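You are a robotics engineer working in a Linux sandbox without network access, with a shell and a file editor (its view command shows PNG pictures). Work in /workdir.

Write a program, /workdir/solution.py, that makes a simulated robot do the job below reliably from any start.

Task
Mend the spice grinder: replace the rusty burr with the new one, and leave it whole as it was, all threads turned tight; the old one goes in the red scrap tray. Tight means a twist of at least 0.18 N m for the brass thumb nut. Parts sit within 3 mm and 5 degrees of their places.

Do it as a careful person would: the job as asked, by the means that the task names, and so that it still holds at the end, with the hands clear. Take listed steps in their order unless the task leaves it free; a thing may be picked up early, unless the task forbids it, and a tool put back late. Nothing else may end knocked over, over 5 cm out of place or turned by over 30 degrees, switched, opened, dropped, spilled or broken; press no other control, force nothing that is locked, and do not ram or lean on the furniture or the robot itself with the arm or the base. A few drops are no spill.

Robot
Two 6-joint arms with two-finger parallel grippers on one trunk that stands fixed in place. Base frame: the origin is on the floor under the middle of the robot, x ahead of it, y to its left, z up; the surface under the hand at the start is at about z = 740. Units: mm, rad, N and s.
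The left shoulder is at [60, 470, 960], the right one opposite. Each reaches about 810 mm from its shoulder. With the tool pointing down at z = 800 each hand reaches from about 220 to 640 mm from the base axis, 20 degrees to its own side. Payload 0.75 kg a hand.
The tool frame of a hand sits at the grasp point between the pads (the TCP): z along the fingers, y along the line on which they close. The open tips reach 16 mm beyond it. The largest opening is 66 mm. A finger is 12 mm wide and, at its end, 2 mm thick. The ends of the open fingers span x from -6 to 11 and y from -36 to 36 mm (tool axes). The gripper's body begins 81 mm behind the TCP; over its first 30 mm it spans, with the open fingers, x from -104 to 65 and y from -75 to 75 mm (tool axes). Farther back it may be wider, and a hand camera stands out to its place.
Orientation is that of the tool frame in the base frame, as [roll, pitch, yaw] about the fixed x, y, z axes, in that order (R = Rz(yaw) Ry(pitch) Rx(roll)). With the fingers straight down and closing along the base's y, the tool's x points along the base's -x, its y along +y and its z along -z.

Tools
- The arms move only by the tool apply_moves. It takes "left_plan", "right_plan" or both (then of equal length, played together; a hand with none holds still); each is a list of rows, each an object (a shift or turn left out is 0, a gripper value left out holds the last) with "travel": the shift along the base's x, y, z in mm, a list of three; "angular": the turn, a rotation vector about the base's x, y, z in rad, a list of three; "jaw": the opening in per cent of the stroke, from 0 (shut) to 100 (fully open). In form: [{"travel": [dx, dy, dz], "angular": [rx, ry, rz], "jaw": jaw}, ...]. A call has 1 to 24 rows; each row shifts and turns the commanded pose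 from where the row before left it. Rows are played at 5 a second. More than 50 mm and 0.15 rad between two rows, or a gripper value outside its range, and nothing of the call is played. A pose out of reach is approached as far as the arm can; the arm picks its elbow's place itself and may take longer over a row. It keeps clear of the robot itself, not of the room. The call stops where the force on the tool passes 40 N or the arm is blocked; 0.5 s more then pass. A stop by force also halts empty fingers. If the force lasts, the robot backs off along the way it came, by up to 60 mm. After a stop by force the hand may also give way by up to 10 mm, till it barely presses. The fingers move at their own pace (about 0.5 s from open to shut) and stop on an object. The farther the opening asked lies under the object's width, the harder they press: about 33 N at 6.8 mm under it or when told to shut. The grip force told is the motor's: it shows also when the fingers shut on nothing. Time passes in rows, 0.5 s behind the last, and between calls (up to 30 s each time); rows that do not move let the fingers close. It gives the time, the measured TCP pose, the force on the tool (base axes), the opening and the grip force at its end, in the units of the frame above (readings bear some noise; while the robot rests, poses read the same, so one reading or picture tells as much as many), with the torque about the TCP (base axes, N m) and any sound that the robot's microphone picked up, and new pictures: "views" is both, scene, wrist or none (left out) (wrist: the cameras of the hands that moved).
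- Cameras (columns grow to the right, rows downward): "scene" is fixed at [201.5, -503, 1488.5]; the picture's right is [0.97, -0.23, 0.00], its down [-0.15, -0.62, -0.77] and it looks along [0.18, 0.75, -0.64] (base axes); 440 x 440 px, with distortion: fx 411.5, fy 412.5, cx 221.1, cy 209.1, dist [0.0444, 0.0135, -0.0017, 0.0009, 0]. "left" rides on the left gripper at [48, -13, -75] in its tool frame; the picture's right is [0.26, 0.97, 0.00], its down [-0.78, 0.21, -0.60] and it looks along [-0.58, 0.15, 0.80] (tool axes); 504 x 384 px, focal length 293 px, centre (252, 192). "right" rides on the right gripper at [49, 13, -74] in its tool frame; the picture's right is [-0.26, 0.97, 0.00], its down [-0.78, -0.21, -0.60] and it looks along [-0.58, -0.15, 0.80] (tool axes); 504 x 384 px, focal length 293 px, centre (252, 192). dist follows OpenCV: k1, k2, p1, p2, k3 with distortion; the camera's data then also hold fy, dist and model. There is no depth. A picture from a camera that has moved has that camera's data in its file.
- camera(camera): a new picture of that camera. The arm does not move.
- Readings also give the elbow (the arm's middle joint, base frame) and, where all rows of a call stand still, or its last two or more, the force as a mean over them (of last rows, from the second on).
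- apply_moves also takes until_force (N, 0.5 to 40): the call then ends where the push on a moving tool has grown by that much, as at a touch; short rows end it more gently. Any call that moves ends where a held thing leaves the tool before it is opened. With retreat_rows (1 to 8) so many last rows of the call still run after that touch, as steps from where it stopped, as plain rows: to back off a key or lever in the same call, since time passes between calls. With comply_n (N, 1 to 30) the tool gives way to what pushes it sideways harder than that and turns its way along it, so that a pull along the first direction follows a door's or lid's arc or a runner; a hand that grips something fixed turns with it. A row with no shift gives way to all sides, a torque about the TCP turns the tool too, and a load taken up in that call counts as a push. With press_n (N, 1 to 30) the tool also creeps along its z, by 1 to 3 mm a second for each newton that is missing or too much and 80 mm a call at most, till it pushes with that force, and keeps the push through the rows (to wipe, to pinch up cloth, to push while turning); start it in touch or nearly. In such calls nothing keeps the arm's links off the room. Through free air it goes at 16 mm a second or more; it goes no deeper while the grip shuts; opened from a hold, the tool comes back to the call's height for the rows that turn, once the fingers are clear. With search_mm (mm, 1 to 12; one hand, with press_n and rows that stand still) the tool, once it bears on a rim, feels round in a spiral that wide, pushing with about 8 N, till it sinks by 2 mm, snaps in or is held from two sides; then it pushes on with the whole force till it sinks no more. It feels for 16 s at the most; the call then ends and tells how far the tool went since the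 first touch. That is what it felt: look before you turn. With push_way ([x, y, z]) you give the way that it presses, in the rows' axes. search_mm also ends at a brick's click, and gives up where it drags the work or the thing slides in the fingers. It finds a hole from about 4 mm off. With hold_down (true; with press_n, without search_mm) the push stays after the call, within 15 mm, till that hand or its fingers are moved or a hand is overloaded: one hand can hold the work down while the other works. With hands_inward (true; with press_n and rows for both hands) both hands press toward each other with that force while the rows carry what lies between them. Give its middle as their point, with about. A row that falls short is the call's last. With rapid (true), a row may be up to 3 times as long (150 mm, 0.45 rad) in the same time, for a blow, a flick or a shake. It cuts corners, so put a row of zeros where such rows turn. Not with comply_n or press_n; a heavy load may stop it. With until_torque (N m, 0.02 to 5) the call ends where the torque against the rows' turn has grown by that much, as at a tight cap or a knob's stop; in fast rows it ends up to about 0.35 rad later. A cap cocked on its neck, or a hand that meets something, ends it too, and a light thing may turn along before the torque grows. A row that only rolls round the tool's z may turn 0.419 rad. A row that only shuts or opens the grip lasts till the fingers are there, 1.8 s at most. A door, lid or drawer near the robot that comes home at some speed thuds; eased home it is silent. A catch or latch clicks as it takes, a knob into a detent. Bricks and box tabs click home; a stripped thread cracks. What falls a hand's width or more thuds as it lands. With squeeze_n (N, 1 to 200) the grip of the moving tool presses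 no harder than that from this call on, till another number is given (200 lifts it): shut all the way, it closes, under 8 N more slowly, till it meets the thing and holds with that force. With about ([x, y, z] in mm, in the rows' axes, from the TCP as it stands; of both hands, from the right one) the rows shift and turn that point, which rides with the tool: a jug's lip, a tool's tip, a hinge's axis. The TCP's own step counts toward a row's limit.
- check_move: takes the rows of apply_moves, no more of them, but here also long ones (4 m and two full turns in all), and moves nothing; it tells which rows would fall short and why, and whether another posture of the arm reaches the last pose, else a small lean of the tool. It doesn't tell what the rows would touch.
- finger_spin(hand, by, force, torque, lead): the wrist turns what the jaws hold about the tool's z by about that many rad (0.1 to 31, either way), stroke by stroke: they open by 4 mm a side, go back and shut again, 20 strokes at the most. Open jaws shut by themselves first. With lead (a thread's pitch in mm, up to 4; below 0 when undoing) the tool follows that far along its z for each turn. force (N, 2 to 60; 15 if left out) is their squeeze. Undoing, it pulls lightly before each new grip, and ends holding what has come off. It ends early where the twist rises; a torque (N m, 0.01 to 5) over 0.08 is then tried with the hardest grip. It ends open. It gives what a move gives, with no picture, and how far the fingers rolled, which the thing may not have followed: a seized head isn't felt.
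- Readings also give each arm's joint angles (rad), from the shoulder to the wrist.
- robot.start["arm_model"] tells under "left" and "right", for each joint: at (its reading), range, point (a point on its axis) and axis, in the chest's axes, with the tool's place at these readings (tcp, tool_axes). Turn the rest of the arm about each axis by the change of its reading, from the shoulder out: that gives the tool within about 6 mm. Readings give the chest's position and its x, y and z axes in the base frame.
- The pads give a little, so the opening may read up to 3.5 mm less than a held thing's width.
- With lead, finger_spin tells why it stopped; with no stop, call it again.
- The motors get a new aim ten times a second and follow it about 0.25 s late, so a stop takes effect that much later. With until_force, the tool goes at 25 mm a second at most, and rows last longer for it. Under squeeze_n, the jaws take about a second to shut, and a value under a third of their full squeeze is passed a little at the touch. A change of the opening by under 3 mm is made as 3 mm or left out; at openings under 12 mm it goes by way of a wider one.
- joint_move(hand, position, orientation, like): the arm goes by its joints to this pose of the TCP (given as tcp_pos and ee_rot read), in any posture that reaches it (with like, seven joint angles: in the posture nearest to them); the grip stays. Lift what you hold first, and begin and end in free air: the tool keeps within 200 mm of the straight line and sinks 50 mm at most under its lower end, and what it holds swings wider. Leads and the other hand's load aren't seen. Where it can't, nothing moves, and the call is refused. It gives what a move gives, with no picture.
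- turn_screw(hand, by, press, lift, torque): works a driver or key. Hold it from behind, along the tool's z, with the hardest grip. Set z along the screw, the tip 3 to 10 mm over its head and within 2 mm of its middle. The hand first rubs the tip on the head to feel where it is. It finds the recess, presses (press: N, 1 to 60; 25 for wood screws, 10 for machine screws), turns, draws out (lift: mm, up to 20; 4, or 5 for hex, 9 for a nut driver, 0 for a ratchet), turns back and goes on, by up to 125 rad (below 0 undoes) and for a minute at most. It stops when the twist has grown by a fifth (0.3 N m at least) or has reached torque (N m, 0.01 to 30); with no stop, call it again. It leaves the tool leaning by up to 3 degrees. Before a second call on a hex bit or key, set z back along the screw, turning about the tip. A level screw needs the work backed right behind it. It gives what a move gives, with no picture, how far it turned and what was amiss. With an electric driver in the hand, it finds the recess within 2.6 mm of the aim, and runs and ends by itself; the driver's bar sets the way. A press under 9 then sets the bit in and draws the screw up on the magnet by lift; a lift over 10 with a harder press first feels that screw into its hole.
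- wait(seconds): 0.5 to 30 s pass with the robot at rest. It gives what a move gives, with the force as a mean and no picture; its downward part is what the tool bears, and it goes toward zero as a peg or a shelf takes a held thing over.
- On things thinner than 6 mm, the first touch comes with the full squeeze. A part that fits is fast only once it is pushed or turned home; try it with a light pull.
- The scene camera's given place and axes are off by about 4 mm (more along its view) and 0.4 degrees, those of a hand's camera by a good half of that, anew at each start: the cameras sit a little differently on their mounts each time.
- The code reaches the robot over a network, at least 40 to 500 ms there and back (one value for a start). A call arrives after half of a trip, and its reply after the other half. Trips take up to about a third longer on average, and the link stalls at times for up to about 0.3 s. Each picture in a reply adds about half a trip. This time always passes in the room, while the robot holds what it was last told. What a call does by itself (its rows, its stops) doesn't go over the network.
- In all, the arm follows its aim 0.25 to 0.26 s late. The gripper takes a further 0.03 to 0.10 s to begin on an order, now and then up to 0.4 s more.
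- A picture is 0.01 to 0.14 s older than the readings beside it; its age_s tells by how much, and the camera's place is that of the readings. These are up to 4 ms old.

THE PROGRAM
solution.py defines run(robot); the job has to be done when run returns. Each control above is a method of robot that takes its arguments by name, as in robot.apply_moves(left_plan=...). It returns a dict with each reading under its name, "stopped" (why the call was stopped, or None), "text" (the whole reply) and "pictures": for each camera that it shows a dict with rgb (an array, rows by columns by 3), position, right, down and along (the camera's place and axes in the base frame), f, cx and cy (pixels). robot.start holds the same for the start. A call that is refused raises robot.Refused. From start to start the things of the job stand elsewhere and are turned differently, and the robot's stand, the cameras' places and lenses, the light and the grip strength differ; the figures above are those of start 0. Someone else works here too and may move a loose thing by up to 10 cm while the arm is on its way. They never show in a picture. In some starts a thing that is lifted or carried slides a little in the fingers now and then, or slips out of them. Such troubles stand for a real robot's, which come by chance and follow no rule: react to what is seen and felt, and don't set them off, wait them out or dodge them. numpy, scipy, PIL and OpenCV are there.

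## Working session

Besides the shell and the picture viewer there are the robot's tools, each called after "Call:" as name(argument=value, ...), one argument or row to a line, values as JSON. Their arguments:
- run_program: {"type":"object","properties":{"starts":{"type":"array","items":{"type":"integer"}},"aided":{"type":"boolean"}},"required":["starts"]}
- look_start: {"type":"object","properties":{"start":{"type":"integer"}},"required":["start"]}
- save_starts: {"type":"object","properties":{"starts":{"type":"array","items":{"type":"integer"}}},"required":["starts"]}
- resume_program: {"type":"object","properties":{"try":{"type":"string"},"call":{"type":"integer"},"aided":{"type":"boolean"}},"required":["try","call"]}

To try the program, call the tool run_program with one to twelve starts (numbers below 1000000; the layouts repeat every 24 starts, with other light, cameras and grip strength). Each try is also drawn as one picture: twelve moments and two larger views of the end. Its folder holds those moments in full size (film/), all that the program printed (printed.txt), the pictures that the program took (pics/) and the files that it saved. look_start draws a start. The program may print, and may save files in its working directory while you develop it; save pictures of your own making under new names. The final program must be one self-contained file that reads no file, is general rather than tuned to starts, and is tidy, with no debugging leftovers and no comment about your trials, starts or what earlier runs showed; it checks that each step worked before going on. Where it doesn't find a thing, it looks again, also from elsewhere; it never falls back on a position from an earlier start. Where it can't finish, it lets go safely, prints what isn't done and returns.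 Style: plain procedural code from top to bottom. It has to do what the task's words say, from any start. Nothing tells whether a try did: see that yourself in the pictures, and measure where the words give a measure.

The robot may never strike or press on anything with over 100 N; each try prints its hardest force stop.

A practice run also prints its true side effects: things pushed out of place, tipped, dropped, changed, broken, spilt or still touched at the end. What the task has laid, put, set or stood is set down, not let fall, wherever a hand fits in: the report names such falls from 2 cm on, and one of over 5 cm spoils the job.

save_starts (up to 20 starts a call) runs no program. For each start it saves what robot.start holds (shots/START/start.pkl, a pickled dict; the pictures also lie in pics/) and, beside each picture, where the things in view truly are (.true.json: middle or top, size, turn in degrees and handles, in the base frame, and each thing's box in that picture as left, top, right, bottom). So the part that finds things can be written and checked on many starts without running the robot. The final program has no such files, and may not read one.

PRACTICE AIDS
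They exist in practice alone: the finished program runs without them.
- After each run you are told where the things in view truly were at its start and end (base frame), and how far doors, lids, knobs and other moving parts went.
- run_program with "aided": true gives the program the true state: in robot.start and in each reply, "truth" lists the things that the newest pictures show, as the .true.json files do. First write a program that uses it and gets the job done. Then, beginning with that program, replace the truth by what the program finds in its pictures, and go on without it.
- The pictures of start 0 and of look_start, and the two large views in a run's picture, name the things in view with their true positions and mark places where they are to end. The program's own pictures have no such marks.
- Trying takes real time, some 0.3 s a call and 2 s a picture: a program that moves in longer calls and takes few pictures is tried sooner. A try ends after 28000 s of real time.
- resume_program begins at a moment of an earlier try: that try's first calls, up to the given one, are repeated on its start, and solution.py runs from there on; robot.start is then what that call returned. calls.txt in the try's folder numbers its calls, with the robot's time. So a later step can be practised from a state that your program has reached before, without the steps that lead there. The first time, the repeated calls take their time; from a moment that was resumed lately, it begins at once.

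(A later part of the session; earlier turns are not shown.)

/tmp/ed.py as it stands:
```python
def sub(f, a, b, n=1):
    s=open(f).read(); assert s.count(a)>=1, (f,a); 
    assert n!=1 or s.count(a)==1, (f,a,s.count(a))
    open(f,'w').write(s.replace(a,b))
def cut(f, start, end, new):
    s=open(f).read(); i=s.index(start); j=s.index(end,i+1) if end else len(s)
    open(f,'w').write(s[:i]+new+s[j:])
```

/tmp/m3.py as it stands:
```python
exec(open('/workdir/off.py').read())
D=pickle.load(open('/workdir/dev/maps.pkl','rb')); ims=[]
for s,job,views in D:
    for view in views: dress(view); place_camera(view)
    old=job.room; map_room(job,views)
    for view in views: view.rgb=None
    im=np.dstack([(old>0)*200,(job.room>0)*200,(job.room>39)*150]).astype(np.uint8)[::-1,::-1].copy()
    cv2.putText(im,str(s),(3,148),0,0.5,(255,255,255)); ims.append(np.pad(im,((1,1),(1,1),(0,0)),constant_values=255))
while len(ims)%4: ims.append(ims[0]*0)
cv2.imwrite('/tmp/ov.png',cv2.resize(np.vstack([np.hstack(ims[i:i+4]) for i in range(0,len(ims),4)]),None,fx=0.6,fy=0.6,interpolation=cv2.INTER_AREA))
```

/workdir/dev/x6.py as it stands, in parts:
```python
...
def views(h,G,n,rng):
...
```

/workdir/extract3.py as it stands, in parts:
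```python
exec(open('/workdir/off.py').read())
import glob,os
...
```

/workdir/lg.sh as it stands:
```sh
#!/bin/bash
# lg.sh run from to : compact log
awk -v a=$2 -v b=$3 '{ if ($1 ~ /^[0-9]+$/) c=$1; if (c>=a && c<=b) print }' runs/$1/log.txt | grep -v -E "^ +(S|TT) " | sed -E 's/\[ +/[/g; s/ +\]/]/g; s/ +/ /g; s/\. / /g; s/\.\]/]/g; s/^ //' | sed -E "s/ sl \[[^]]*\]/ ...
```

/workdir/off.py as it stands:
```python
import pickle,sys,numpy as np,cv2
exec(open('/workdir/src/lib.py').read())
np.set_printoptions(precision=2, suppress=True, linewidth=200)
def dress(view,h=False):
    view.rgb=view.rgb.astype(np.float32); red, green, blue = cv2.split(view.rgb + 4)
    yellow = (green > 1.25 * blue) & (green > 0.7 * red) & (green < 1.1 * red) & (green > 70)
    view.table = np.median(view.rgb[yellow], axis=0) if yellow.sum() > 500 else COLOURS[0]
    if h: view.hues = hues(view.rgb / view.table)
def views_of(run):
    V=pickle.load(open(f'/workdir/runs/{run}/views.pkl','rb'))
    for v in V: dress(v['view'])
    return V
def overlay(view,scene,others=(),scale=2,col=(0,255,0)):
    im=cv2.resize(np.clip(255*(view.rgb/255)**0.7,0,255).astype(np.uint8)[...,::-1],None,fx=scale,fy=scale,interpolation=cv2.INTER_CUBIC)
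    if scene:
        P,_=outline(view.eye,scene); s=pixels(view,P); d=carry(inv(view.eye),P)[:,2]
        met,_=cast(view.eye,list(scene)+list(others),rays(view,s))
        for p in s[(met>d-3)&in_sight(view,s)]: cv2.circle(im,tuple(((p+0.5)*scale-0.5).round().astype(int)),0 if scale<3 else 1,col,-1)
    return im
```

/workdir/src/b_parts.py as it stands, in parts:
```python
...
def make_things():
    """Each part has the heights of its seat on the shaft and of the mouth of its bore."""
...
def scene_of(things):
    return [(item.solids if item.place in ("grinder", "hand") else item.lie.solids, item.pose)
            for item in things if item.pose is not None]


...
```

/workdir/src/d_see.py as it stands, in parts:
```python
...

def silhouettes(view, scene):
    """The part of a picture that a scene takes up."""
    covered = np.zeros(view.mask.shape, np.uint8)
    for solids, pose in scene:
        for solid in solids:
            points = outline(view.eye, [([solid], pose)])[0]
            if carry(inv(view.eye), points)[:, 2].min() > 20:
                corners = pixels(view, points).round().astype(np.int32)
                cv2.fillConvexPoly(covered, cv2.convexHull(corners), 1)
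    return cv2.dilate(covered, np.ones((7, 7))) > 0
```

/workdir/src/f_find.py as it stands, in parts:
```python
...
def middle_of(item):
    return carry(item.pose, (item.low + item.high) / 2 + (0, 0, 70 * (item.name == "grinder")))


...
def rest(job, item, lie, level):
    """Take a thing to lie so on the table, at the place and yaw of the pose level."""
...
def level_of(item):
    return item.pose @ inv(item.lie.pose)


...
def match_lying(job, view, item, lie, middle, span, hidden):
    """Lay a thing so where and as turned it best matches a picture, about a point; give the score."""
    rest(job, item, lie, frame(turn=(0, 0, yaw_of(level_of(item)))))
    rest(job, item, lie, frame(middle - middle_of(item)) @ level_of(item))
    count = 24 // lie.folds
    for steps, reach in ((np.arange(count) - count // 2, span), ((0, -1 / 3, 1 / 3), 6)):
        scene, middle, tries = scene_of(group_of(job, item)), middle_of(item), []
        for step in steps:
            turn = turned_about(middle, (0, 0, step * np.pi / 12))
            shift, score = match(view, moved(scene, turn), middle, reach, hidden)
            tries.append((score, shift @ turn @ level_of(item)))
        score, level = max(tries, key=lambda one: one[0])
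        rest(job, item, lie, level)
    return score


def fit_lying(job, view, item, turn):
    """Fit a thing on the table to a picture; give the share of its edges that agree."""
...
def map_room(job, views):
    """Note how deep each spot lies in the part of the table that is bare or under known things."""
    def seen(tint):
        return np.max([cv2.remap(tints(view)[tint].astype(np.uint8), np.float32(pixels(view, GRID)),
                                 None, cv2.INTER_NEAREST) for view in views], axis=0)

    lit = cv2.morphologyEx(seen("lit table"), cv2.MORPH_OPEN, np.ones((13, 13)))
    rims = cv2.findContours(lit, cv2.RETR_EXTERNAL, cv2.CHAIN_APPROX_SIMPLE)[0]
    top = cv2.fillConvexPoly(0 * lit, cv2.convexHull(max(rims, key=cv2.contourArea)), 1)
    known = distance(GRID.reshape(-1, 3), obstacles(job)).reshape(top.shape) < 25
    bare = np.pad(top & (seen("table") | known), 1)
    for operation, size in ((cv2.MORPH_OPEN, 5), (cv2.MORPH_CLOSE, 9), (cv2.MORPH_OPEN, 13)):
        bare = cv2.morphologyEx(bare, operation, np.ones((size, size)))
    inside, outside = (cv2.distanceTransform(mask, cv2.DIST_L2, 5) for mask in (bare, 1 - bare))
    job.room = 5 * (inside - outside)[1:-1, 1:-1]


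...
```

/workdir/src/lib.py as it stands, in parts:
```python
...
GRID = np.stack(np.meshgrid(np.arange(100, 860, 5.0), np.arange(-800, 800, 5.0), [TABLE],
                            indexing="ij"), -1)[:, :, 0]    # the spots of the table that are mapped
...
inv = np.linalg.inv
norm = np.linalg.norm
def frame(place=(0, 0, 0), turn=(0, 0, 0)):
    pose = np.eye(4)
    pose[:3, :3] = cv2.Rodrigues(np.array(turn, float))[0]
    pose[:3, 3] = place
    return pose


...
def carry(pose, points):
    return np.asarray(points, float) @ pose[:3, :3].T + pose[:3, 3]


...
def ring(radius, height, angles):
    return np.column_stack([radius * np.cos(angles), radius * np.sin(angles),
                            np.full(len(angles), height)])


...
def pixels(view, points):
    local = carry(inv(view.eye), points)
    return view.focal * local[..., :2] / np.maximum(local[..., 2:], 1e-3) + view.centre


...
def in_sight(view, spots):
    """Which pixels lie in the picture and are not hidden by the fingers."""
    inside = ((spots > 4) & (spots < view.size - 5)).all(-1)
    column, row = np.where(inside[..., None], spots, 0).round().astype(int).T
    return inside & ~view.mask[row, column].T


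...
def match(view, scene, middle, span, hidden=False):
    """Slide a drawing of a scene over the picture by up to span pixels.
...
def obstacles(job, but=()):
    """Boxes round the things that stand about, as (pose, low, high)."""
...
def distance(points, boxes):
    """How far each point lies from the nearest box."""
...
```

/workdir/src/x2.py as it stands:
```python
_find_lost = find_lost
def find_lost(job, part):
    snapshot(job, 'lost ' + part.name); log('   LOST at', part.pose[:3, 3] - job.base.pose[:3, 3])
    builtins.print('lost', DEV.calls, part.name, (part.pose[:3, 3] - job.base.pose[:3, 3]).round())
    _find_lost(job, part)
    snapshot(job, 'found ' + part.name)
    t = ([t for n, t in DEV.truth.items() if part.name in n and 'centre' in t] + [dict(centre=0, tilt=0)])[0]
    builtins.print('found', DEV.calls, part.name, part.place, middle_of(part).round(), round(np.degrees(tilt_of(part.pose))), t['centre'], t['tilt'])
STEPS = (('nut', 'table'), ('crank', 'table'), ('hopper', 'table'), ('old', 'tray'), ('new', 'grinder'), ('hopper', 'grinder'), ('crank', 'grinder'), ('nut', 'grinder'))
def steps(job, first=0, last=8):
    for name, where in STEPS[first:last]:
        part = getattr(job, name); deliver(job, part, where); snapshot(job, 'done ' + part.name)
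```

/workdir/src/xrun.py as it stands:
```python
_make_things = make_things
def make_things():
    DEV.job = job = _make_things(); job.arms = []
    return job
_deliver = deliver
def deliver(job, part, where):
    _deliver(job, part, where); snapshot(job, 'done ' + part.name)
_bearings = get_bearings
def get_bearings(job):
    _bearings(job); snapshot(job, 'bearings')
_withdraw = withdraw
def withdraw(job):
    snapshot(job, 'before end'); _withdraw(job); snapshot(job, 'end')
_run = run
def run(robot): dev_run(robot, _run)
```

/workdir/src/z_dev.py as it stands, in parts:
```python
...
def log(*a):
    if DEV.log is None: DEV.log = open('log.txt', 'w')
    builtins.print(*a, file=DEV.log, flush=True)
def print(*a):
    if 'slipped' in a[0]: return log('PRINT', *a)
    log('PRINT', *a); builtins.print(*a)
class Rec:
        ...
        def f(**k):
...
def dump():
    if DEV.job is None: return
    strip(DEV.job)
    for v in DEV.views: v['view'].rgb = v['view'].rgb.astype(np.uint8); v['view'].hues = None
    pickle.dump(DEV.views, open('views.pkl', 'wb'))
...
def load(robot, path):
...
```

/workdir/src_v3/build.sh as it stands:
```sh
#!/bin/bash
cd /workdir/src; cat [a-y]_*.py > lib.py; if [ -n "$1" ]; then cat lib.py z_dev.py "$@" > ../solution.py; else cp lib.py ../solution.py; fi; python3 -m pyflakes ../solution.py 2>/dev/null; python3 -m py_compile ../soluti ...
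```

View /tmp/ov.png

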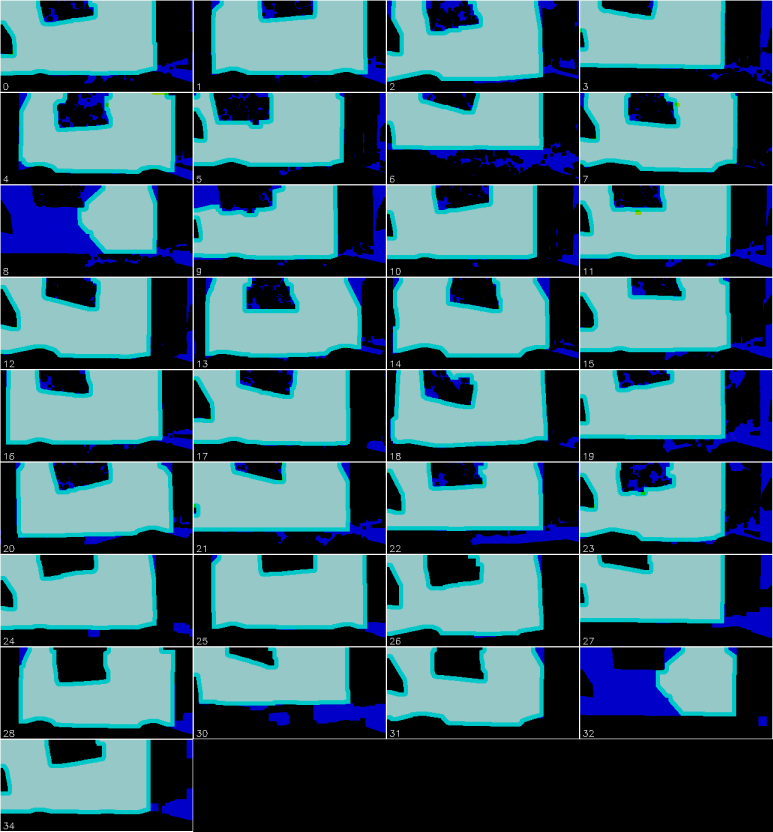

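```bash
cd /workdir/src; cat > /tmp/p1.py <<'E'
exec(open('/tmp/ed.py').read())
cut('f_find.py','    lit = cv2.morphologyEx(seen','    bare = np.pad(top','''    lit = seen("lit table")
    known = distance(GRID.reshape(-1, 3), obstacles(job)).reshape(lit.shape) < 25
    _, areas = cv2.connectedComponents(cv2.morphologyEx(lit | known, cv2.MORPH_OPEN, np.ones((11, 11))))
    largest = areas == np.bincount(areas[areas > 0]).argmax()
    top = cv2.fillConvexPoly(0 * lit, cv2.convexHull(cv2.findNonZero(lit & largest)), 1)
''')
E
python3 /tmp/p1.py; ./build.sh x2.py xrun.py; cd ..; python3 /tmp/m3.py; cp /tmp/ov.png /tmp/ov1.png; ./lg.sh 025_start26 476 500 150 | grep -E "fit|found|PRINT"; ./lg.sh 025_start24 464 485 150 | grep -E "fit|found|PRINT"
```

```text
fit 481 ['thumb nut'] share 0.64 moved [0.7 1.2 0.2] [0.1 0 0.1]
fit 481 ['thumb nut'] share 0.56 moved [-0.7 1 1.3] [-0 0 -6.1]
fit 481 ['thumb nut'] share 0.58 moved [1 2.8 -0.3] [0 -0 2.8]
== found thumb nut: call 481 t 882.9 real 806 cpu 71
fit 486 ['thumb nut'] share 0.58 moved [-0.6 -0.2 0.2] [0.1 0 3.4]
fit 486 ['thumb nut'] share 0.61 moved [0.1 0.9 0.7] [0.1 0 -0.3]
fit 492 ['thumb nut'] share 0.66 moved [1.3 0.1 0.4] [0.1 -0 0.9]
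PRINT the fingers missed the thumb nut; trying again
fit 470 ['thumb nut'] share 0.62 moved [1.6 0.8 -0.1] [0 -0 2.8]
fit 470 ['thumb nut'] share 0.52 moved [3 2.5 0.2] [0 0 3.8]
fit 470 ['thumb nut'] share 0.66 moved [0.6 1 -0.2] [-0 -0 -2.6]
== found thumb nut: call 470 t 755.3 real 732 cpu 58
fit 475 ['thumb nut'] share 0.53 moved [-2.6 1.5 -0.2] [-0 -0 -0.6]
fit 475 ['thumb nut'] share 0.38 moved [0.1 6.3 1.1] [-0 -0 -3.3]
fit 480 ['thumb nut'] share 0.52 moved [0.9 4.3 2.7] [-0.1 0 4.6]
fit 480 ['thumb nut'] share 0.52 moved [-1.9 -0.8 -0.1] [-0 -0.1 -1.2]
```

View /tmp/ov1.png

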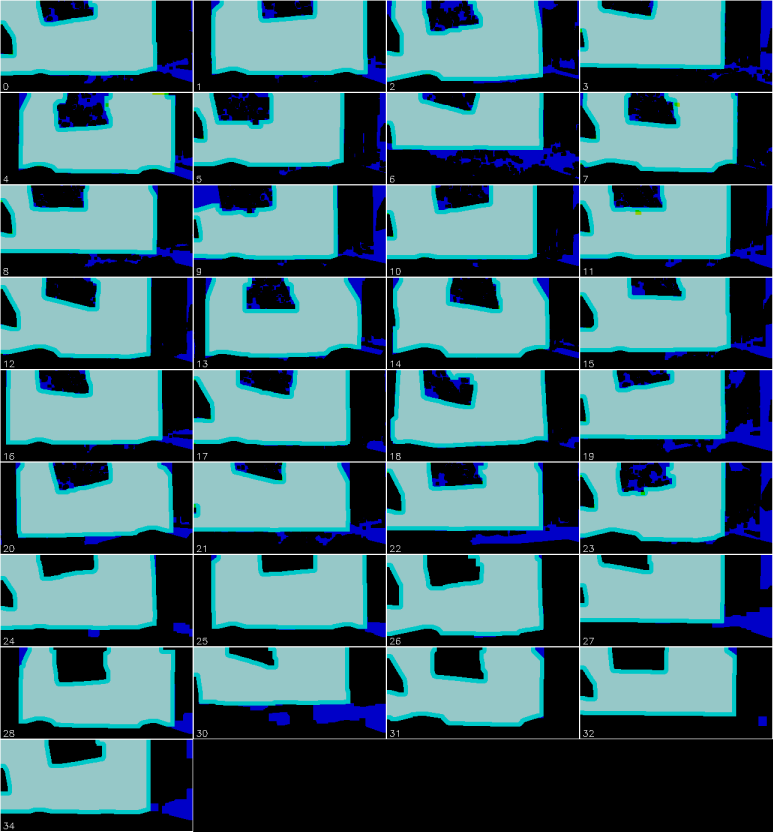

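```bash
cd /workdir; cat > /tmp/c1.py <<'E'
exec(open('/workdir/off.py').read())
ims=[]
for run,calls in (('025_start26',(441,481,486,492,510,539,599)),('025_start24',(470,475,480,160+11,447))):
    V={v['call']:v for v in views_of(run)}
    for c in calls:
        if c not in V: c=min(V,key=lambda k:abs(k-c))
        v=V[c]; view=v['view']; view.eye=v['eye']
        t=[t for n,t in v['truth'].items() if 'nut' in n][0]
        p=pixels(view,np.array(t['centre'],float)); h=int(28*view.focal/carry(inv(view.eye),t['centre'])[2])
        im=cv2.getRectSubPix(np.clip(255*(view.rgb/255)**0.8,0,255).astype(np.uint8)[...,::-1].copy(),(2*h,2*h),tuple(p))
        im=cv2.resize(im,(300,300),interpolation=cv2.INTER_CUBIC); cv2.putText(im,f"{c} t{t['tilt']} {2*h}px",(3,14),0,0.5,(255,0,0)); ims.append(im)
while len(ims)%4: ims.append(ims[0]*0)
cv2.imwrite('/tmp/ov.png',np.vstack([np.hstack(ims[i:i+4]) for i in range(0,len(ims),4)]))
E
python3 /tmp/c1.py; ./lg.sh 025_start26 441 470 170 | grep -v "stops so far"
```

```text
442 806.5 l set_jaw/reach_for [416.3 334 833.9] q5 0.07 w 52.1 F [0.8 0.2 0.6] M [0 4 2] 
443 809.3 l travel/reach_for [425.8 325 816.4] q5 0.82 w 52.1 F [-0.1 -0.3 0.8] M [2 5 -2] 
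444 810.3 l reset_aim/reach_for [424.2 325.8 813.4] q5 0.82 w 52.1 F [-0.4 -0.3 0.3] M [-1 -4 0] 
445 811.2 l steady_look/reach_for [424 325.8 813.2] q5 0.82 w 52.1 F [0.2 0.2 -0.2] M [-1 -2 -4] 
fit 446 ['thumb nut'] share 0.47 moved [1.1 0.1 -2.3] [0 -0 9.5]
fit 446 ['thumb nut'] share 0.57 moved [1.4 1.8 0] [-0 -0 3.7]
447 813.2 l set_jaw/reach_for [423.8 325.9 813] q5 0.82 w 52.1 F [-0.8 -0.2 1.1] M [-3 2 -4] 
449 820.4 l travel/reach_for [438.7 323.3 814.4] q5 2.58 w 52.1 F [-0.9 -0.1 1.3] M [2 2 -4] 
450 821.3 l reset_aim/reach_for [437.4 323.7 811.7] q5 2.59 w 52.1 F [0.1 -0.3 1.1] M [4 0 7] 
451 822.3 l steady_look/reach_for [437.3 323.8 811.5] q5 2.59 w 52.1 F [0.1 -0.3 0.5] M [2 2 3] 
fit 452 ['thumb nut'] share 0.65 moved [-0.2 -0.5 0.6] [0 0 0.7]
fit 452 ['thumb nut'] share 0.66 moved [-0.2 0.8 0.6] [0 0 5]
453 824.4 l reach_for/take [434.4 327.2 783.6] q5 2.59 w 52.1 F [0.7 -0.1 0.8] M [-1 -4 -2] 
454 825.8 l nudge/settle [436.1 327.8 782.9] q5 2.61 w 52.1 F [-0.5 -0.8 0.6] M [-3 -3 -2] 
455 827.1 l nudge/settle [436 327.7 783] q5 2.62 w 52.1 F [-0.8 -0.2 -1] M [0 3 -1] 
456 828.5 l nudge/settle [439.1 326.4 784.2] q5 2.62 w 52.1 F [1 -0.4 -0.6] M [0 4 -4] 
457 830.5 l reach_for/take [434.2 328.6 763.1] q5 2.61 w 52.1 F [0.6 0.8 0.2] M [0 -1 5] 
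458 831.4 l steady_look/reach_for [434.1 328.7 762.9] q5 2.61 w 52.1 F [-0.3 0.6 1] M [0 3 5] 
fit 459 ['thumb nut'] share 0.73 moved [0.3 -0.3 1.1] [0.1 0 -0.8]
460 833.2 l nudge/settle [435 331 761.2] q5 2.61 w 52.1 F [-1.5 0.6 -0.2] M [2 3 2] 
461 834.6 l nudge/settle [435.5 330.3 761.6] q5 2.60 w 52.1 F [-1.4 0.7 -0.1] M [3 0 1] 
462 835.9 l nudge/settle [436.9 329.3 761.7] q5 2.60 w 52.1 F [-0.9 0 -0.6] M [-3 -4 -3] 
463 837.8 l set_jaw/close_on [437.1 329.5 761.7] q5 2.60 w 25.2 F [-1 0 1.1] M [-2 0 1] 
464 839.1 l take/deliver [434.5 331 787.3] q5 2.59 w 25.2 F [-0.2 -0.7 -2.9] M [-3 -1 3] 
465 846.7 l travel/set_down [429.7 408.6 802.3] q5 1.84 w 25.2 F [1.6 -1.2 -2.4] M [0 4 2] 
STOP 466 stopped in row 16 (left hand): the force on the tool changed by as much as was asked; the commanded pose now lies on the row's line, as far along as the tool got
466 850.9 l lower/set_down [430.2 410.5 761.6] q5 1.86 w 25.2 F [-0.4 -1.1 2.4] M [-1 3 3] 
467 852.3 l set_jaw/let_go [430.1 410.3 761.6] q5 1.86 w 46.2 F [-1.1 -0.7 0.5] M [0 -1 -4] 
468 854.0 l set_down/put [426.2 406.1 807.9] q5 1.84 w 46.2 F [-0.6 0.7 -0.6] M [1 -3 3] 
== lost thumb nut: call 468 t 854.0 real 789 cpu 68
LOST at [-44.1 257.1 12.6]
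469 859.8 l travel/look_at [380.7 421.4 1021.1] q5 0.06 w 46.2 F [2.2 -0.2 -0.1] M [2 0 1] 
470 860.7 l steady_look/look_at [380.5 421.8 1021.1] q5 0.06 w 46.2 F [2.5 0.5 0.2] M [2 -1 7] 
```

View /tmp/ov.png

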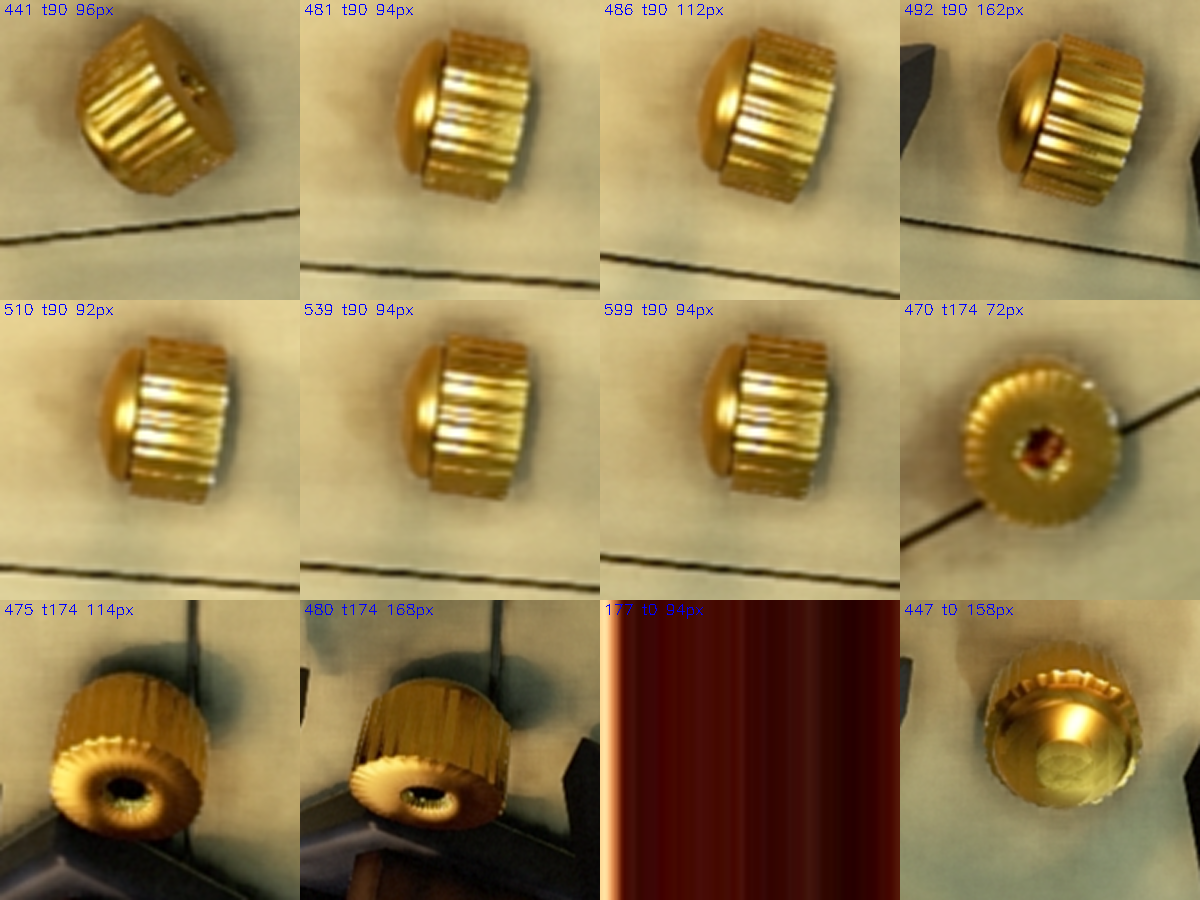

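```bash
cd /workdir; cat > /tmp/c2.py <<'E'
exec(open('/workdir/off.py').read())
import glob,os
# gather all close views of loose small parts with truth
out=[]
for d in sorted(glob.glob('/workdir/runs/02[1-5]_*')):
    if not os.path.exists(d+'/views.pkl'): continue
    st=sorted(glob.glob(d+'/state_*.pkl'),key=lambda s:int(s.split('_')[-1][:-4]))
    if not st: continue
    job=pickle.load(open(st[-1],'rb'))
    if job.main is None: continue
    V=pickle.load(open(d+'/views.pkl','rb'))
    for v in V:
        t=[t for n,t in v['truth'].items() if 'nut' in n]
        if not t or v['things']['thumb nut'][1] not in ('table','lost'): continue
        t=t[0]
        if not 745<t['centre'][2]<758: continue
        view=v['view']; view.eye=v['eye']; c=np.array(t['centre'],float)
        dep=carry(inv(view.eye),c)[2]
        if 40<dep<420 and in_sight(view,pixels(view,c[None]))[0] and any('thumb nut' in f['name'] for f in v['fits'])|(v['things']['thumb nut'][1]=='lost'):
            b=[x for n,x in v['truth'].items() if 'base' in n][0]
            v['fits']=None; v['run']=d.split('/')[-1]; v['nut']=t; v['depth']=dep; out.append(v)
print(len(out)); print(out[0]['nut'])
import collections; print(collections.Counter((v['run'],v['nut']['tilt'],v['depth']<200) for v in out))
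pickle.dump(out,open('/workdir/dev/nuts.pkl','wb'))
E
python3 /tmp/c2.py
```

```text
116
{'name': 'brass thumb nut', 'centre': [420.0, 250.0, 750.0], 'size': [26.0, 26.0, 21.0], 'yaw': -52.0, 'tilt': 0, 'foot_top_z': [740.0, 761.0]}
Counter({('025_start26', 90, np.True_): 19, ('025_start26', 90, np.False_): 16, ('023_start18', 0, np.False_): 9, ('021_start3', 0, np.True_): 7, ('023_start13', 90, np.False_): 7, ('025_start24', 174, np.True_): 6, ('023_start14', 0, np.False_): 4, ('023_start16', 90, np.True_): 4, ('025_start24', 174, np.False_): 4, ('025_start26', 0, np.True_): 4, ('023_start16', 90, np.False_): 3, ('021_start0', 0, np.True_): 2, ('021_start1', 0, np.True_): 2, ('021_start10', 0, np.True_): 2, ('021_start11', 0, np.True_): 2, ('021_start2', 0, np.True_): 2, ('021_start5', 0, np.True_): 2, ('021_start6', 0, np.True_): 2, ('021_start7', 0, np.True_): 2, ('021_start9', 0, np.True_): 2, ('022_start5', 0, np.True_): 2, ('025_start24', 0, np.True_): 2, ('025_start25', 0, np.True_): 2, ('025_start28', 0, np.True_): 2, ('025_start31', 0, np.True_): 2, ('025_start32', 0, np.True_): 2, ('025_start34', 0, np.True_): 2, ('021_start3', 174, np.False_): 1})
```

```bash
cd /workdir; cat > /tmp/c3.py <<'E'
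exec(open('/workdir/off.py').read())
D=pickle.load(open('/workdir/dev/nuts.pkl','rb'))
if len(sys.argv)>1: exec(open(sys.argv[1]).read())
job=make_things(); job.main=1; nut=job.nut; nut.place='lost'; ims=[]; good=0; n=0; margins=[]
for v in D:
    if v['depth']>200: continue
    view=v['view']; dress(view,True); t=v['nut']; true=int(round(t['tilt']/90))
    if true==0 and v['run'] not in ('021_start3','025_start26','025_start24','025_start25','025_start28','025_start31','021_start0'): continue
    res=[]
    for lie in nut.lies:
        nut.pose=np.eye(4); rest(job,nut,lie,frame(t['centre']))
        sc=match_lying(job,view,nut,lie,np.array(t['centre'],float),40,False); sh=fit_lying(job,view,nut,0.1)
        sc2=match(view,scene_of([nut]),middle_of(nut),1)[1]
        res.append((sc,sh,sc2,scene_of([nut])))
    m=[MERIT(*r[:3]) if 'MERIT' in globals() else r[0]+0.2*r[1] for r in res]; mg=m[true]-max(x for i,x in enumerate(m) if i!=true); margins.append((true,mg))
    print(v['run'][4:],v['call'],round(v['depth']),true,' | '.join(f'{a:.3f} {b:.2f} {c:.3f}' for a,b,c,_ in res),f'{mg:.3f}','' if mg>0 else 'XXX')
    p=pixels(view,np.array(t['centre'],float)); h=int(24*view.focal/v['depth'])
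    im=overlay(view,res[true][3],scale=3); im=cv2.resize(cv2.getRectSubPix(im,(6*h,6*h),tuple(3*p+1)),(160,160),interpolation=cv2.INTER_AREA); cv2.putText(im,f"{v['call']}",(3,14),0,0.5,(255,0,0)); ims.append(im)
    view.rgb=view.rgb.astype(np.uint8); view.hues=None
for k in range(3): x=np.array([m for t,m in margins if t==k]); print(k,(x>0).sum(),len(x),np.sort(x)[:3].round(3),np.median(x).round(3))
while len(ims)%8: ims.append(ims[0]*0)
cv2.imwrite('/tmp/ov.png',np.vstack([np.hstack(ims[i:i+8]) for i in range(0,len(ims),8)]))
E
time python3 /tmp/c3.py
```

```text
start0 430 145 0 0.821 0.68 0.823 | 0.822 0.51 0.821 | 0.767 0.56 0.764 0.035 
start0 437 101 0 0.820 0.79 0.824 | 0.827 0.66 0.828 | 0.766 0.50 0.770 0.020 
start3 491 141 0 0.844 0.74 0.845 | 0.842 0.48 0.842 | 0.779 0.61 0.782 0.056 
start3 498 102 0 0.831 0.75 0.830 | 0.825 0.69 0.827 | 0.760 0.50 0.766 0.017 
start3 504 142 0 0.839 0.76 0.840 | 0.840 0.49 0.838 | 0.780 0.67 0.780 0.054 
start3 512 101 0 0.830 0.76 0.830 | 0.826 0.69 0.827 | 0.760 0.47 0.767 0.017 
start3 536 163 0 0.840 0.70 0.840 | 0.829 0.43 0.830 | 0.767 0.55 0.768 0.066 
start3 541 138 0 0.822 0.69 0.824 | 0.812 0.57 0.816 | 0.757 0.62 0.758 0.035 
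start3 547 97 0 0.833 0.79 0.833 | 0.832 0.68 0.830 | 0.768 0.63 0.772 0.024 
start16 180 167 1 0.800 0.46 0.794 | 0.818 0.55 0.816 | 0.739 0.55 0.735 0.035 
start16 209 167 1 0.806 0.51 0.803 | 0.823 0.53 0.821 | 0.748 0.51 0.750 0.022 
start16 243 172 1 0.781 0.60 0.778 | 0.796 0.61 0.796 | 0.739 0.46 0.740 0.016 
start16 272 170 1 0.800 0.55 0.798 | 0.815 0.60 0.812 | 0.755 0.40 0.753 0.024 
start24 442 145 0 0.810 0.73 0.807 | 0.812 0.44 0.807 | 0.761 0.59 0.763 0.056 
start24 447 103 0 0.827 0.75 0.828 | 0.833 0.68 0.832 | 0.776 0.55 0.777 0.008 
start24 475 142 2 0.706 0.42 0.646 | 0.709 0.44 0.649 | 0.681 0.49 0.667 -0.016 XXX
start24 480 97 2 0.662 0.45 0.661 | 0.675 0.50 0.671 | 0.684 0.41 0.680 -0.008 XXX
start24 496 139 2 0.769 0.46 0.772 | 0.776 0.48 0.772 | 0.779 0.70 0.782 0.047 
start24 503 99 2 0.681 0.34 0.698 | 0.711 0.47 0.691 | 0.732 0.66 0.736 0.059 
start24 509 140 2 0.798 0.57 0.801 | 0.802 0.52 0.802 | 0.784 0.71 0.785 0.014 
start24 513 98 2 0.724 0.40 0.728 | 0.753 0.61 0.708 | 0.766 0.66 0.766 0.024 
start25 483 148 0 0.818 0.62 0.819 | 0.819 0.54 0.807 | 0.770 0.53 0.765 0.016 
start25 488 105 0 0.834 0.71 0.834 | 0.834 0.66 0.833 | 0.772 0.49 0.772 0.009 
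start26 413 149 0 0.819 0.70 0.821 | 0.799 0.62 0.800 | 0.767 0.65 0.763 0.036 
start26 419 105 0 0.841 0.81 0.844 | 0.841 0.74 0.842 | 0.787 0.61 0.787 0.013 
start26 441 169 1 0.824 0.36 0.825 | 0.826 0.55 0.825 | 0.769 0.55 0.767 0.039 
start26 446 146 1 0.821 0.57 0.821 | 0.827 0.58 0.822 | 0.762 0.49 0.762 0.007 
start26 452 132 1 0.778 0.46 0.781 | 0.794 0.62 0.792 | 0.759 0.52 0.759 0.047 
start26 459 93 1 0.741 0.47 0.741 | 0.771 0.68 0.769 | 0.740 0.51 0.733 0.065 
start26 481 171 1 0.788 0.65 0.789 | 0.793 0.57 0.793 | 0.753 0.60 0.740 -0.010 XXX
start26 486 146 1 0.809 0.61 0.809 | 0.814 0.55 0.817 | 0.782 0.62 0.769 -0.005 XXX
start26 492 101 1 0.800 0.69 0.796 | 0.807 0.70 0.806 | 0.756 0.56 0.755 0.008 
start26 510 176 1 0.774 0.62 0.772 | 0.784 0.48 0.785 | 0.748 0.56 0.735 -0.018 XXX
start26 515 144 1 0.812 0.68 0.811 | 0.819 0.57 0.820 | 0.787 0.57 0.779 -0.015 XXX
start26 521 101 1 0.788 0.62 0.793 | 0.790 0.76 0.789 | 0.750 0.62 0.745 0.029 
start26 539 174 1 0.782 0.72 0.782 | 0.781 0.56 0.783 | 0.757 0.65 0.743 -0.034 XXX
start26 544 145 1 0.816 0.73 0.814 | 0.820 0.58 0.823 | 0.789 0.67 0.781 -0.026 XXX
start26 550 101 1 0.812 0.66 0.813 | 0.820 0.58 0.808 | 0.767 0.64 0.768 -0.009 XXX
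start26 569 174 1 0.781 0.59 0.780 | 0.781 0.49 0.779 | 0.762 0.60 0.740 -0.020 XXX
start26 574 145 1 0.809 0.59 0.810 | 0.818 0.56 0.822 | 0.783 0.68 0.779 0.002 
start26 580 101 1 0.777 0.58 0.776 | 0.799 0.73 0.796 | 0.741 0.47 0.737 0.052 
start26 599 174 1 0.776 0.69 0.777 | 0.779 0.56 0.782 | 0.749 0.55 0.735 -0.023 XXX
start26 605 138 1 0.766 0.64 0.766 | 0.773 0.60 0.772 | 0.745 0.44 0.745 -0.002 XXX
start26 611 99 1 0.671 0.50 0.743 | 0.744 0.54 0.754 | 0.740 0.45 0.733 0.022 
start26 626 148 0 0.821 0.71 0.821 | 0.800 0.47 0.804 | 0.770 0.67 0.775 0.059 
start26 631 106 0 0.831 0.83 0.836 | 0.835 0.73 0.834 | 0.785 0.67 0.785 0.015 
start28 405 145 0 0.796 0.66 0.799 | 0.805 0.48 0.792 | 0.747 0.52 0.749 0.028 
start28 410 103 0 0.790 0.62 0.790 | 0.799 0.69 0.796 | 0.748 0.53 0.750 -0.023 XXX
start31 423 138 0 0.814 0.67 0.815 | 0.811 0.54 0.763 | 0.756 0.74 0.758 0.029 
start31 428 97 0 0.830 0.84 0.837 | 0.840 0.70 0.840 | 0.791 0.67 0.787 0.019 
0 20 21 [-0.02  0.01  0.01] 0.024
1 13 23 [-0.03 -0.03 -0.02] 0.007
2 4 6 [-0.02 -0.01  0.01] 0.019
real	0m17.947s
user	0m18.008s
sys	0m0.171s
```

View /tmp/ov.png

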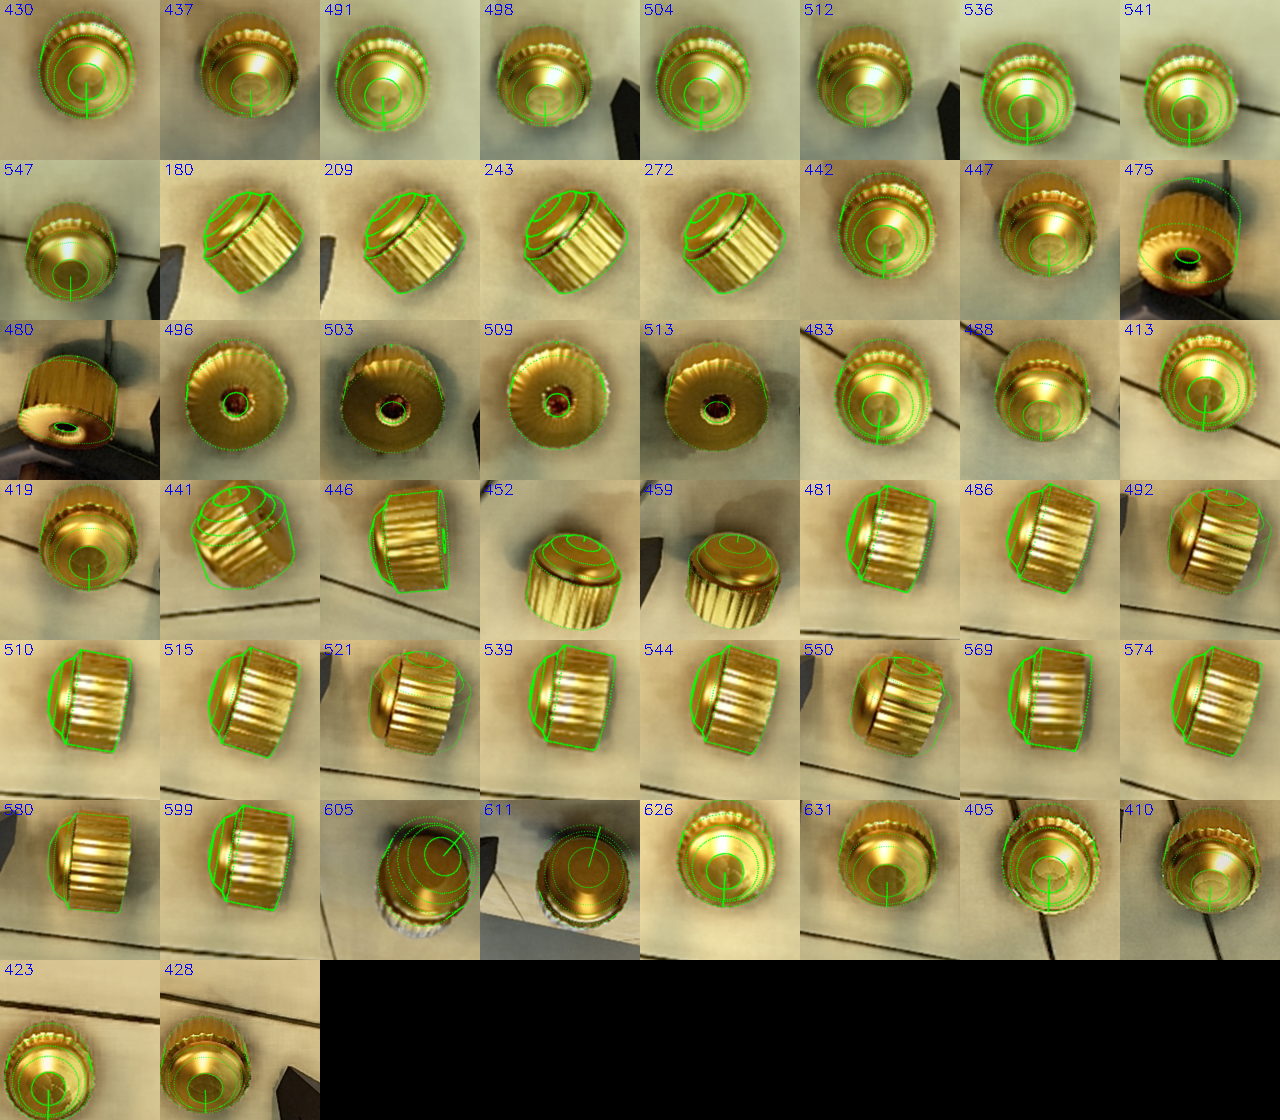

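```bash
cd /workdir/src; cat > /tmp/p1.py <<'E'
exec(open('/tmp/ed.py').read())
sub('d_see.py','''def silhouettes(''','''def nut_marks(view, pose):
    """How well the nut's knurls and its dark bore show where a pose puts them; below 0 if not."""
    def shade(spots):
        green = view.rgb[..., 1] + 10
        return np.log(cv2.remap(green, np.float32(spots[None]), None, cv2.INTER_LINEAR,
                                borderMode=cv2.BORDER_REPLICATE)[0])

    eye = carry(inv(pose), view.eye[:3, 3])
    eye, angles = eye / norm(eye), np.arange(60) * np.pi / 30
    side = np.concatenate([ring(13, height, angles) for height in range(2, 13)])
    spots = pixels(view, carry(pose, side))
    axis = pixels(view, carry(pose, side + (0, 0, 1))) - spots
    axis /= norm(axis, axis=1)[:, None] + 1e-9
    along, across = ((shade(spots + way) - shade(spots - way)) ** 2
                     for way in (axis, axis[:, ::-1] * (-1, 1)))
    facing = np.maximum(0, side[:, :2] @ eye[:2] / 13) * in_sight(view, spots)
    knurls = np.pi * np.mean(facing * ((across - along) / (across + along + 0.003) - 0.3))
    bore, face = (shade(pixels(view, carry(pose, ring(radius, 0, angles)))) for radius in (1.5, 8))
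    return knurls + max(0, -eye[2]) * np.clip(np.median(face) - np.percentile(bore, 25) - 0.5, -0.3, 0.4)


def silhouettes(''')
sub('f_find.py','''            tries.append((score, shift @ turn @ level_of(item)))
''','''            if item is job.nut:
                score += 0.3 * nut_marks(view, shift @ turn @ item.pose)
            tries.append((score, shift @ turn @ level_of(item)))
''')
E
python3 /tmp/p1.py; ./build.sh x2.py xrun.py; cd ..; sed -i 's/sc2=match(view,scene_of(\[nut\]),middle_of(nut),1)\[1\]/sc2=nut_marks(view,nut.pose)/' /tmp/c3.py; python3 /tmp/c3.py
```

```text
start0 430 145 0 0.788 0.68 -0.105 | 0.778 0.52 -0.199 | 0.658 0.60 -0.393 0.043 
start0 437 101 0 0.803 0.79 -0.036 | 0.780 0.74 -0.168 | 0.659 0.47 -0.282 0.033 
start3 491 141 0 0.815 0.74 -0.090 | 0.800 0.57 -0.125 | 0.667 0.57 -0.390 0.048 
start3 498 102 0 0.822 0.76 -0.048 | 0.778 0.61 -0.178 | 0.648 0.53 -0.296 0.073 
start3 504 142 0 0.815 0.75 -0.100 | 0.794 0.51 -0.131 | 0.676 0.64 -0.384 0.070 
start3 512 101 0 0.820 0.78 -0.063 | 0.783 0.55 -0.149 | 0.650 0.46 -0.310 0.082 
start3 536 163 0 0.804 0.67 -0.123 | 0.790 0.49 -0.106 | 0.709 0.58 -0.070 0.051 
start3 541 138 0 0.793 0.69 -0.105 | 0.765 0.46 -0.080 | 0.690 0.62 -0.040 0.075 
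start3 547 97 0 0.818 0.79 -0.037 | 0.786 0.59 -0.127 | 0.698 0.63 -0.122 0.072 
start16 180 167 1 0.774 0.41 -0.082 | 0.881 0.57 0.187 | 0.623 0.56 -0.377 0.140 
start16 209 167 1 0.779 0.51 -0.092 | 0.876 0.59 0.104 | 0.636 0.49 -0.260 0.114 
start16 243 172 1 0.757 0.52 -0.080 | 0.881 0.59 0.220 | 0.618 0.52 -0.240 0.138 
start16 272 170 1 0.771 0.48 -0.098 | 0.897 0.60 0.250 | 0.681 0.40 -0.193 0.150 
start24 442 145 0 0.791 0.69 -0.117 | 0.786 0.46 -0.125 | 0.666 0.55 -0.324 0.050 
start24 447 103 0 0.821 0.72 -0.066 | 0.787 0.60 -0.203 | 0.671 0.50 -0.281 0.057 
start24 475 142 2 0.696 0.44 -0.208 | 0.643 0.44 -0.129 | 0.735 0.47 0.144 0.046 
start24 480 97 2 0.627 0.45 -0.096 | 0.654 0.52 -0.200 | 0.721 0.44 0.155 0.052 
start24 496 139 2 0.743 0.51 -0.147 | 0.701 0.48 -0.269 | 0.858 0.68 0.287 0.150 
start24 503 99 2 0.634 0.42 -0.171 | 0.618 0.60 -0.245 | 0.803 0.71 0.209 0.207 
start24 509 140 2 0.772 0.57 -0.077 | 0.725 0.51 -0.195 | 0.865 0.71 0.243 0.121 
start24 513 98 2 0.655 0.37 -0.269 | 0.681 0.43 -0.141 | 0.822 0.67 0.173 0.189 
start25 483 148 0 0.796 0.64 -0.105 | 0.810 0.54 -0.077 | 0.770 0.49 0.077 0.006 
start25 488 105 0 0.818 0.74 -0.083 | 0.800 0.56 -0.165 | 0.660 0.49 -0.344 0.056 
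start26 413 149 0 0.785 0.72 -0.112 | 0.774 0.62 -0.130 | 0.819 0.60 0.199 -0.010 XXX
start26 419 105 0 0.827 0.81 -0.067 | 0.799 0.55 -0.162 | 0.836 0.66 0.169 0.022 
start26 441 169 1 0.804 0.41 -0.080 | 0.887 0.71 0.143 | 0.665 0.53 -0.382 0.143 
start26 446 146 1 0.773 0.57 -0.141 | 0.921 0.57 0.216 | 0.667 0.55 -0.363 0.148 
start26 452 132 1 0.718 0.48 -0.193 | 0.847 0.62 0.183 | 0.809 0.52 0.162 0.056 
start26 459 93 1 0.691 0.47 -0.169 | 0.820 0.68 0.150 | 0.713 0.51 -0.434 0.141 
start26 481 171 1 0.767 0.65 -0.071 | 0.850 0.58 0.099 | 0.625 0.60 -0.338 0.069 
start26 486 146 1 0.786 0.61 -0.031 | 0.863 0.55 0.175 | 0.671 0.62 -0.063 0.065 
start26 492 101 1 0.765 0.67 -0.155 | 0.870 0.76 0.289 | 0.630 0.63 -0.401 0.123 
start26 510 176 1 0.745 0.67 -0.099 | 0.848 0.53 0.159 | 0.620 0.64 -0.342 0.077 
start26 515 144 1 0.794 0.68 -0.044 | 0.890 0.51 0.239 | 0.665 0.59 -0.241 0.064 
start26 521 101 1 0.742 0.60 -0.143 | 0.888 0.64 0.186 | 0.616 0.62 -0.428 0.155 
start26 539 174 1 0.754 0.72 -0.113 | 0.859 0.56 0.149 | 0.628 0.67 -0.358 0.073 
start26 544 145 1 0.789 0.70 -0.075 | 0.872 0.58 0.165 | 0.665 0.64 -0.333 0.059 
start26 550 101 1 0.773 0.66 -0.120 | 0.893 0.73 0.237 | 0.635 0.64 -0.402 0.133 
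start26 569 174 1 0.743 0.58 -0.080 | 0.865 0.49 0.178 | 0.633 0.63 -0.354 0.104 
start26 574 145 1 0.787 0.63 -0.050 | 0.872 0.56 0.215 | 0.668 0.68 -0.269 0.071 
start26 580 101 1 0.734 0.56 -0.173 | 0.906 0.73 0.219 | 0.605 0.49 -0.476 0.208 
start26 599 174 1 0.749 0.68 -0.078 | 0.862 0.58 0.164 | 0.618 0.55 -0.366 0.093 
start26 605 138 1 0.698 0.60 -0.265 | 0.740 0.56 -0.106 | 0.659 0.42 -0.227 0.034 
start26 611 99 1 0.585 0.50 -0.219 | 0.748 0.57 -0.038 | 0.681 0.35 -0.157 0.111 
start26 626 148 0 0.810 0.74 -0.117 | 0.780 0.52 -0.109 | 0.782 0.67 0.217 0.042 
start26 631 106 0 0.812 0.83 -0.026 | 0.799 0.73 -0.182 | 0.774 0.63 0.161 0.033 
start28 405 145 0 0.780 0.67 -0.082 | 0.758 0.55 -0.148 | 0.649 0.49 -0.330 0.048 
start28 410 103 0 0.789 0.64 -0.047 | 0.755 0.64 -0.193 | 0.654 0.53 -0.315 0.034 
start31 423 138 0 0.782 0.65 -0.122 | 0.770 0.66 -0.151 | 0.769 0.71 0.230 0.002 
start31 428 97 0 0.813 0.86 -0.015 | 0.797 0.51 -0.114 | 0.814 0.65 0.048 0.041 
0 20 21 [-0.01  0.    0.01] 0.048
1 23 23 [0.03 0.06 0.06] 0.111
2 6 6 [0.05 0.05 0.12] 0.135
```

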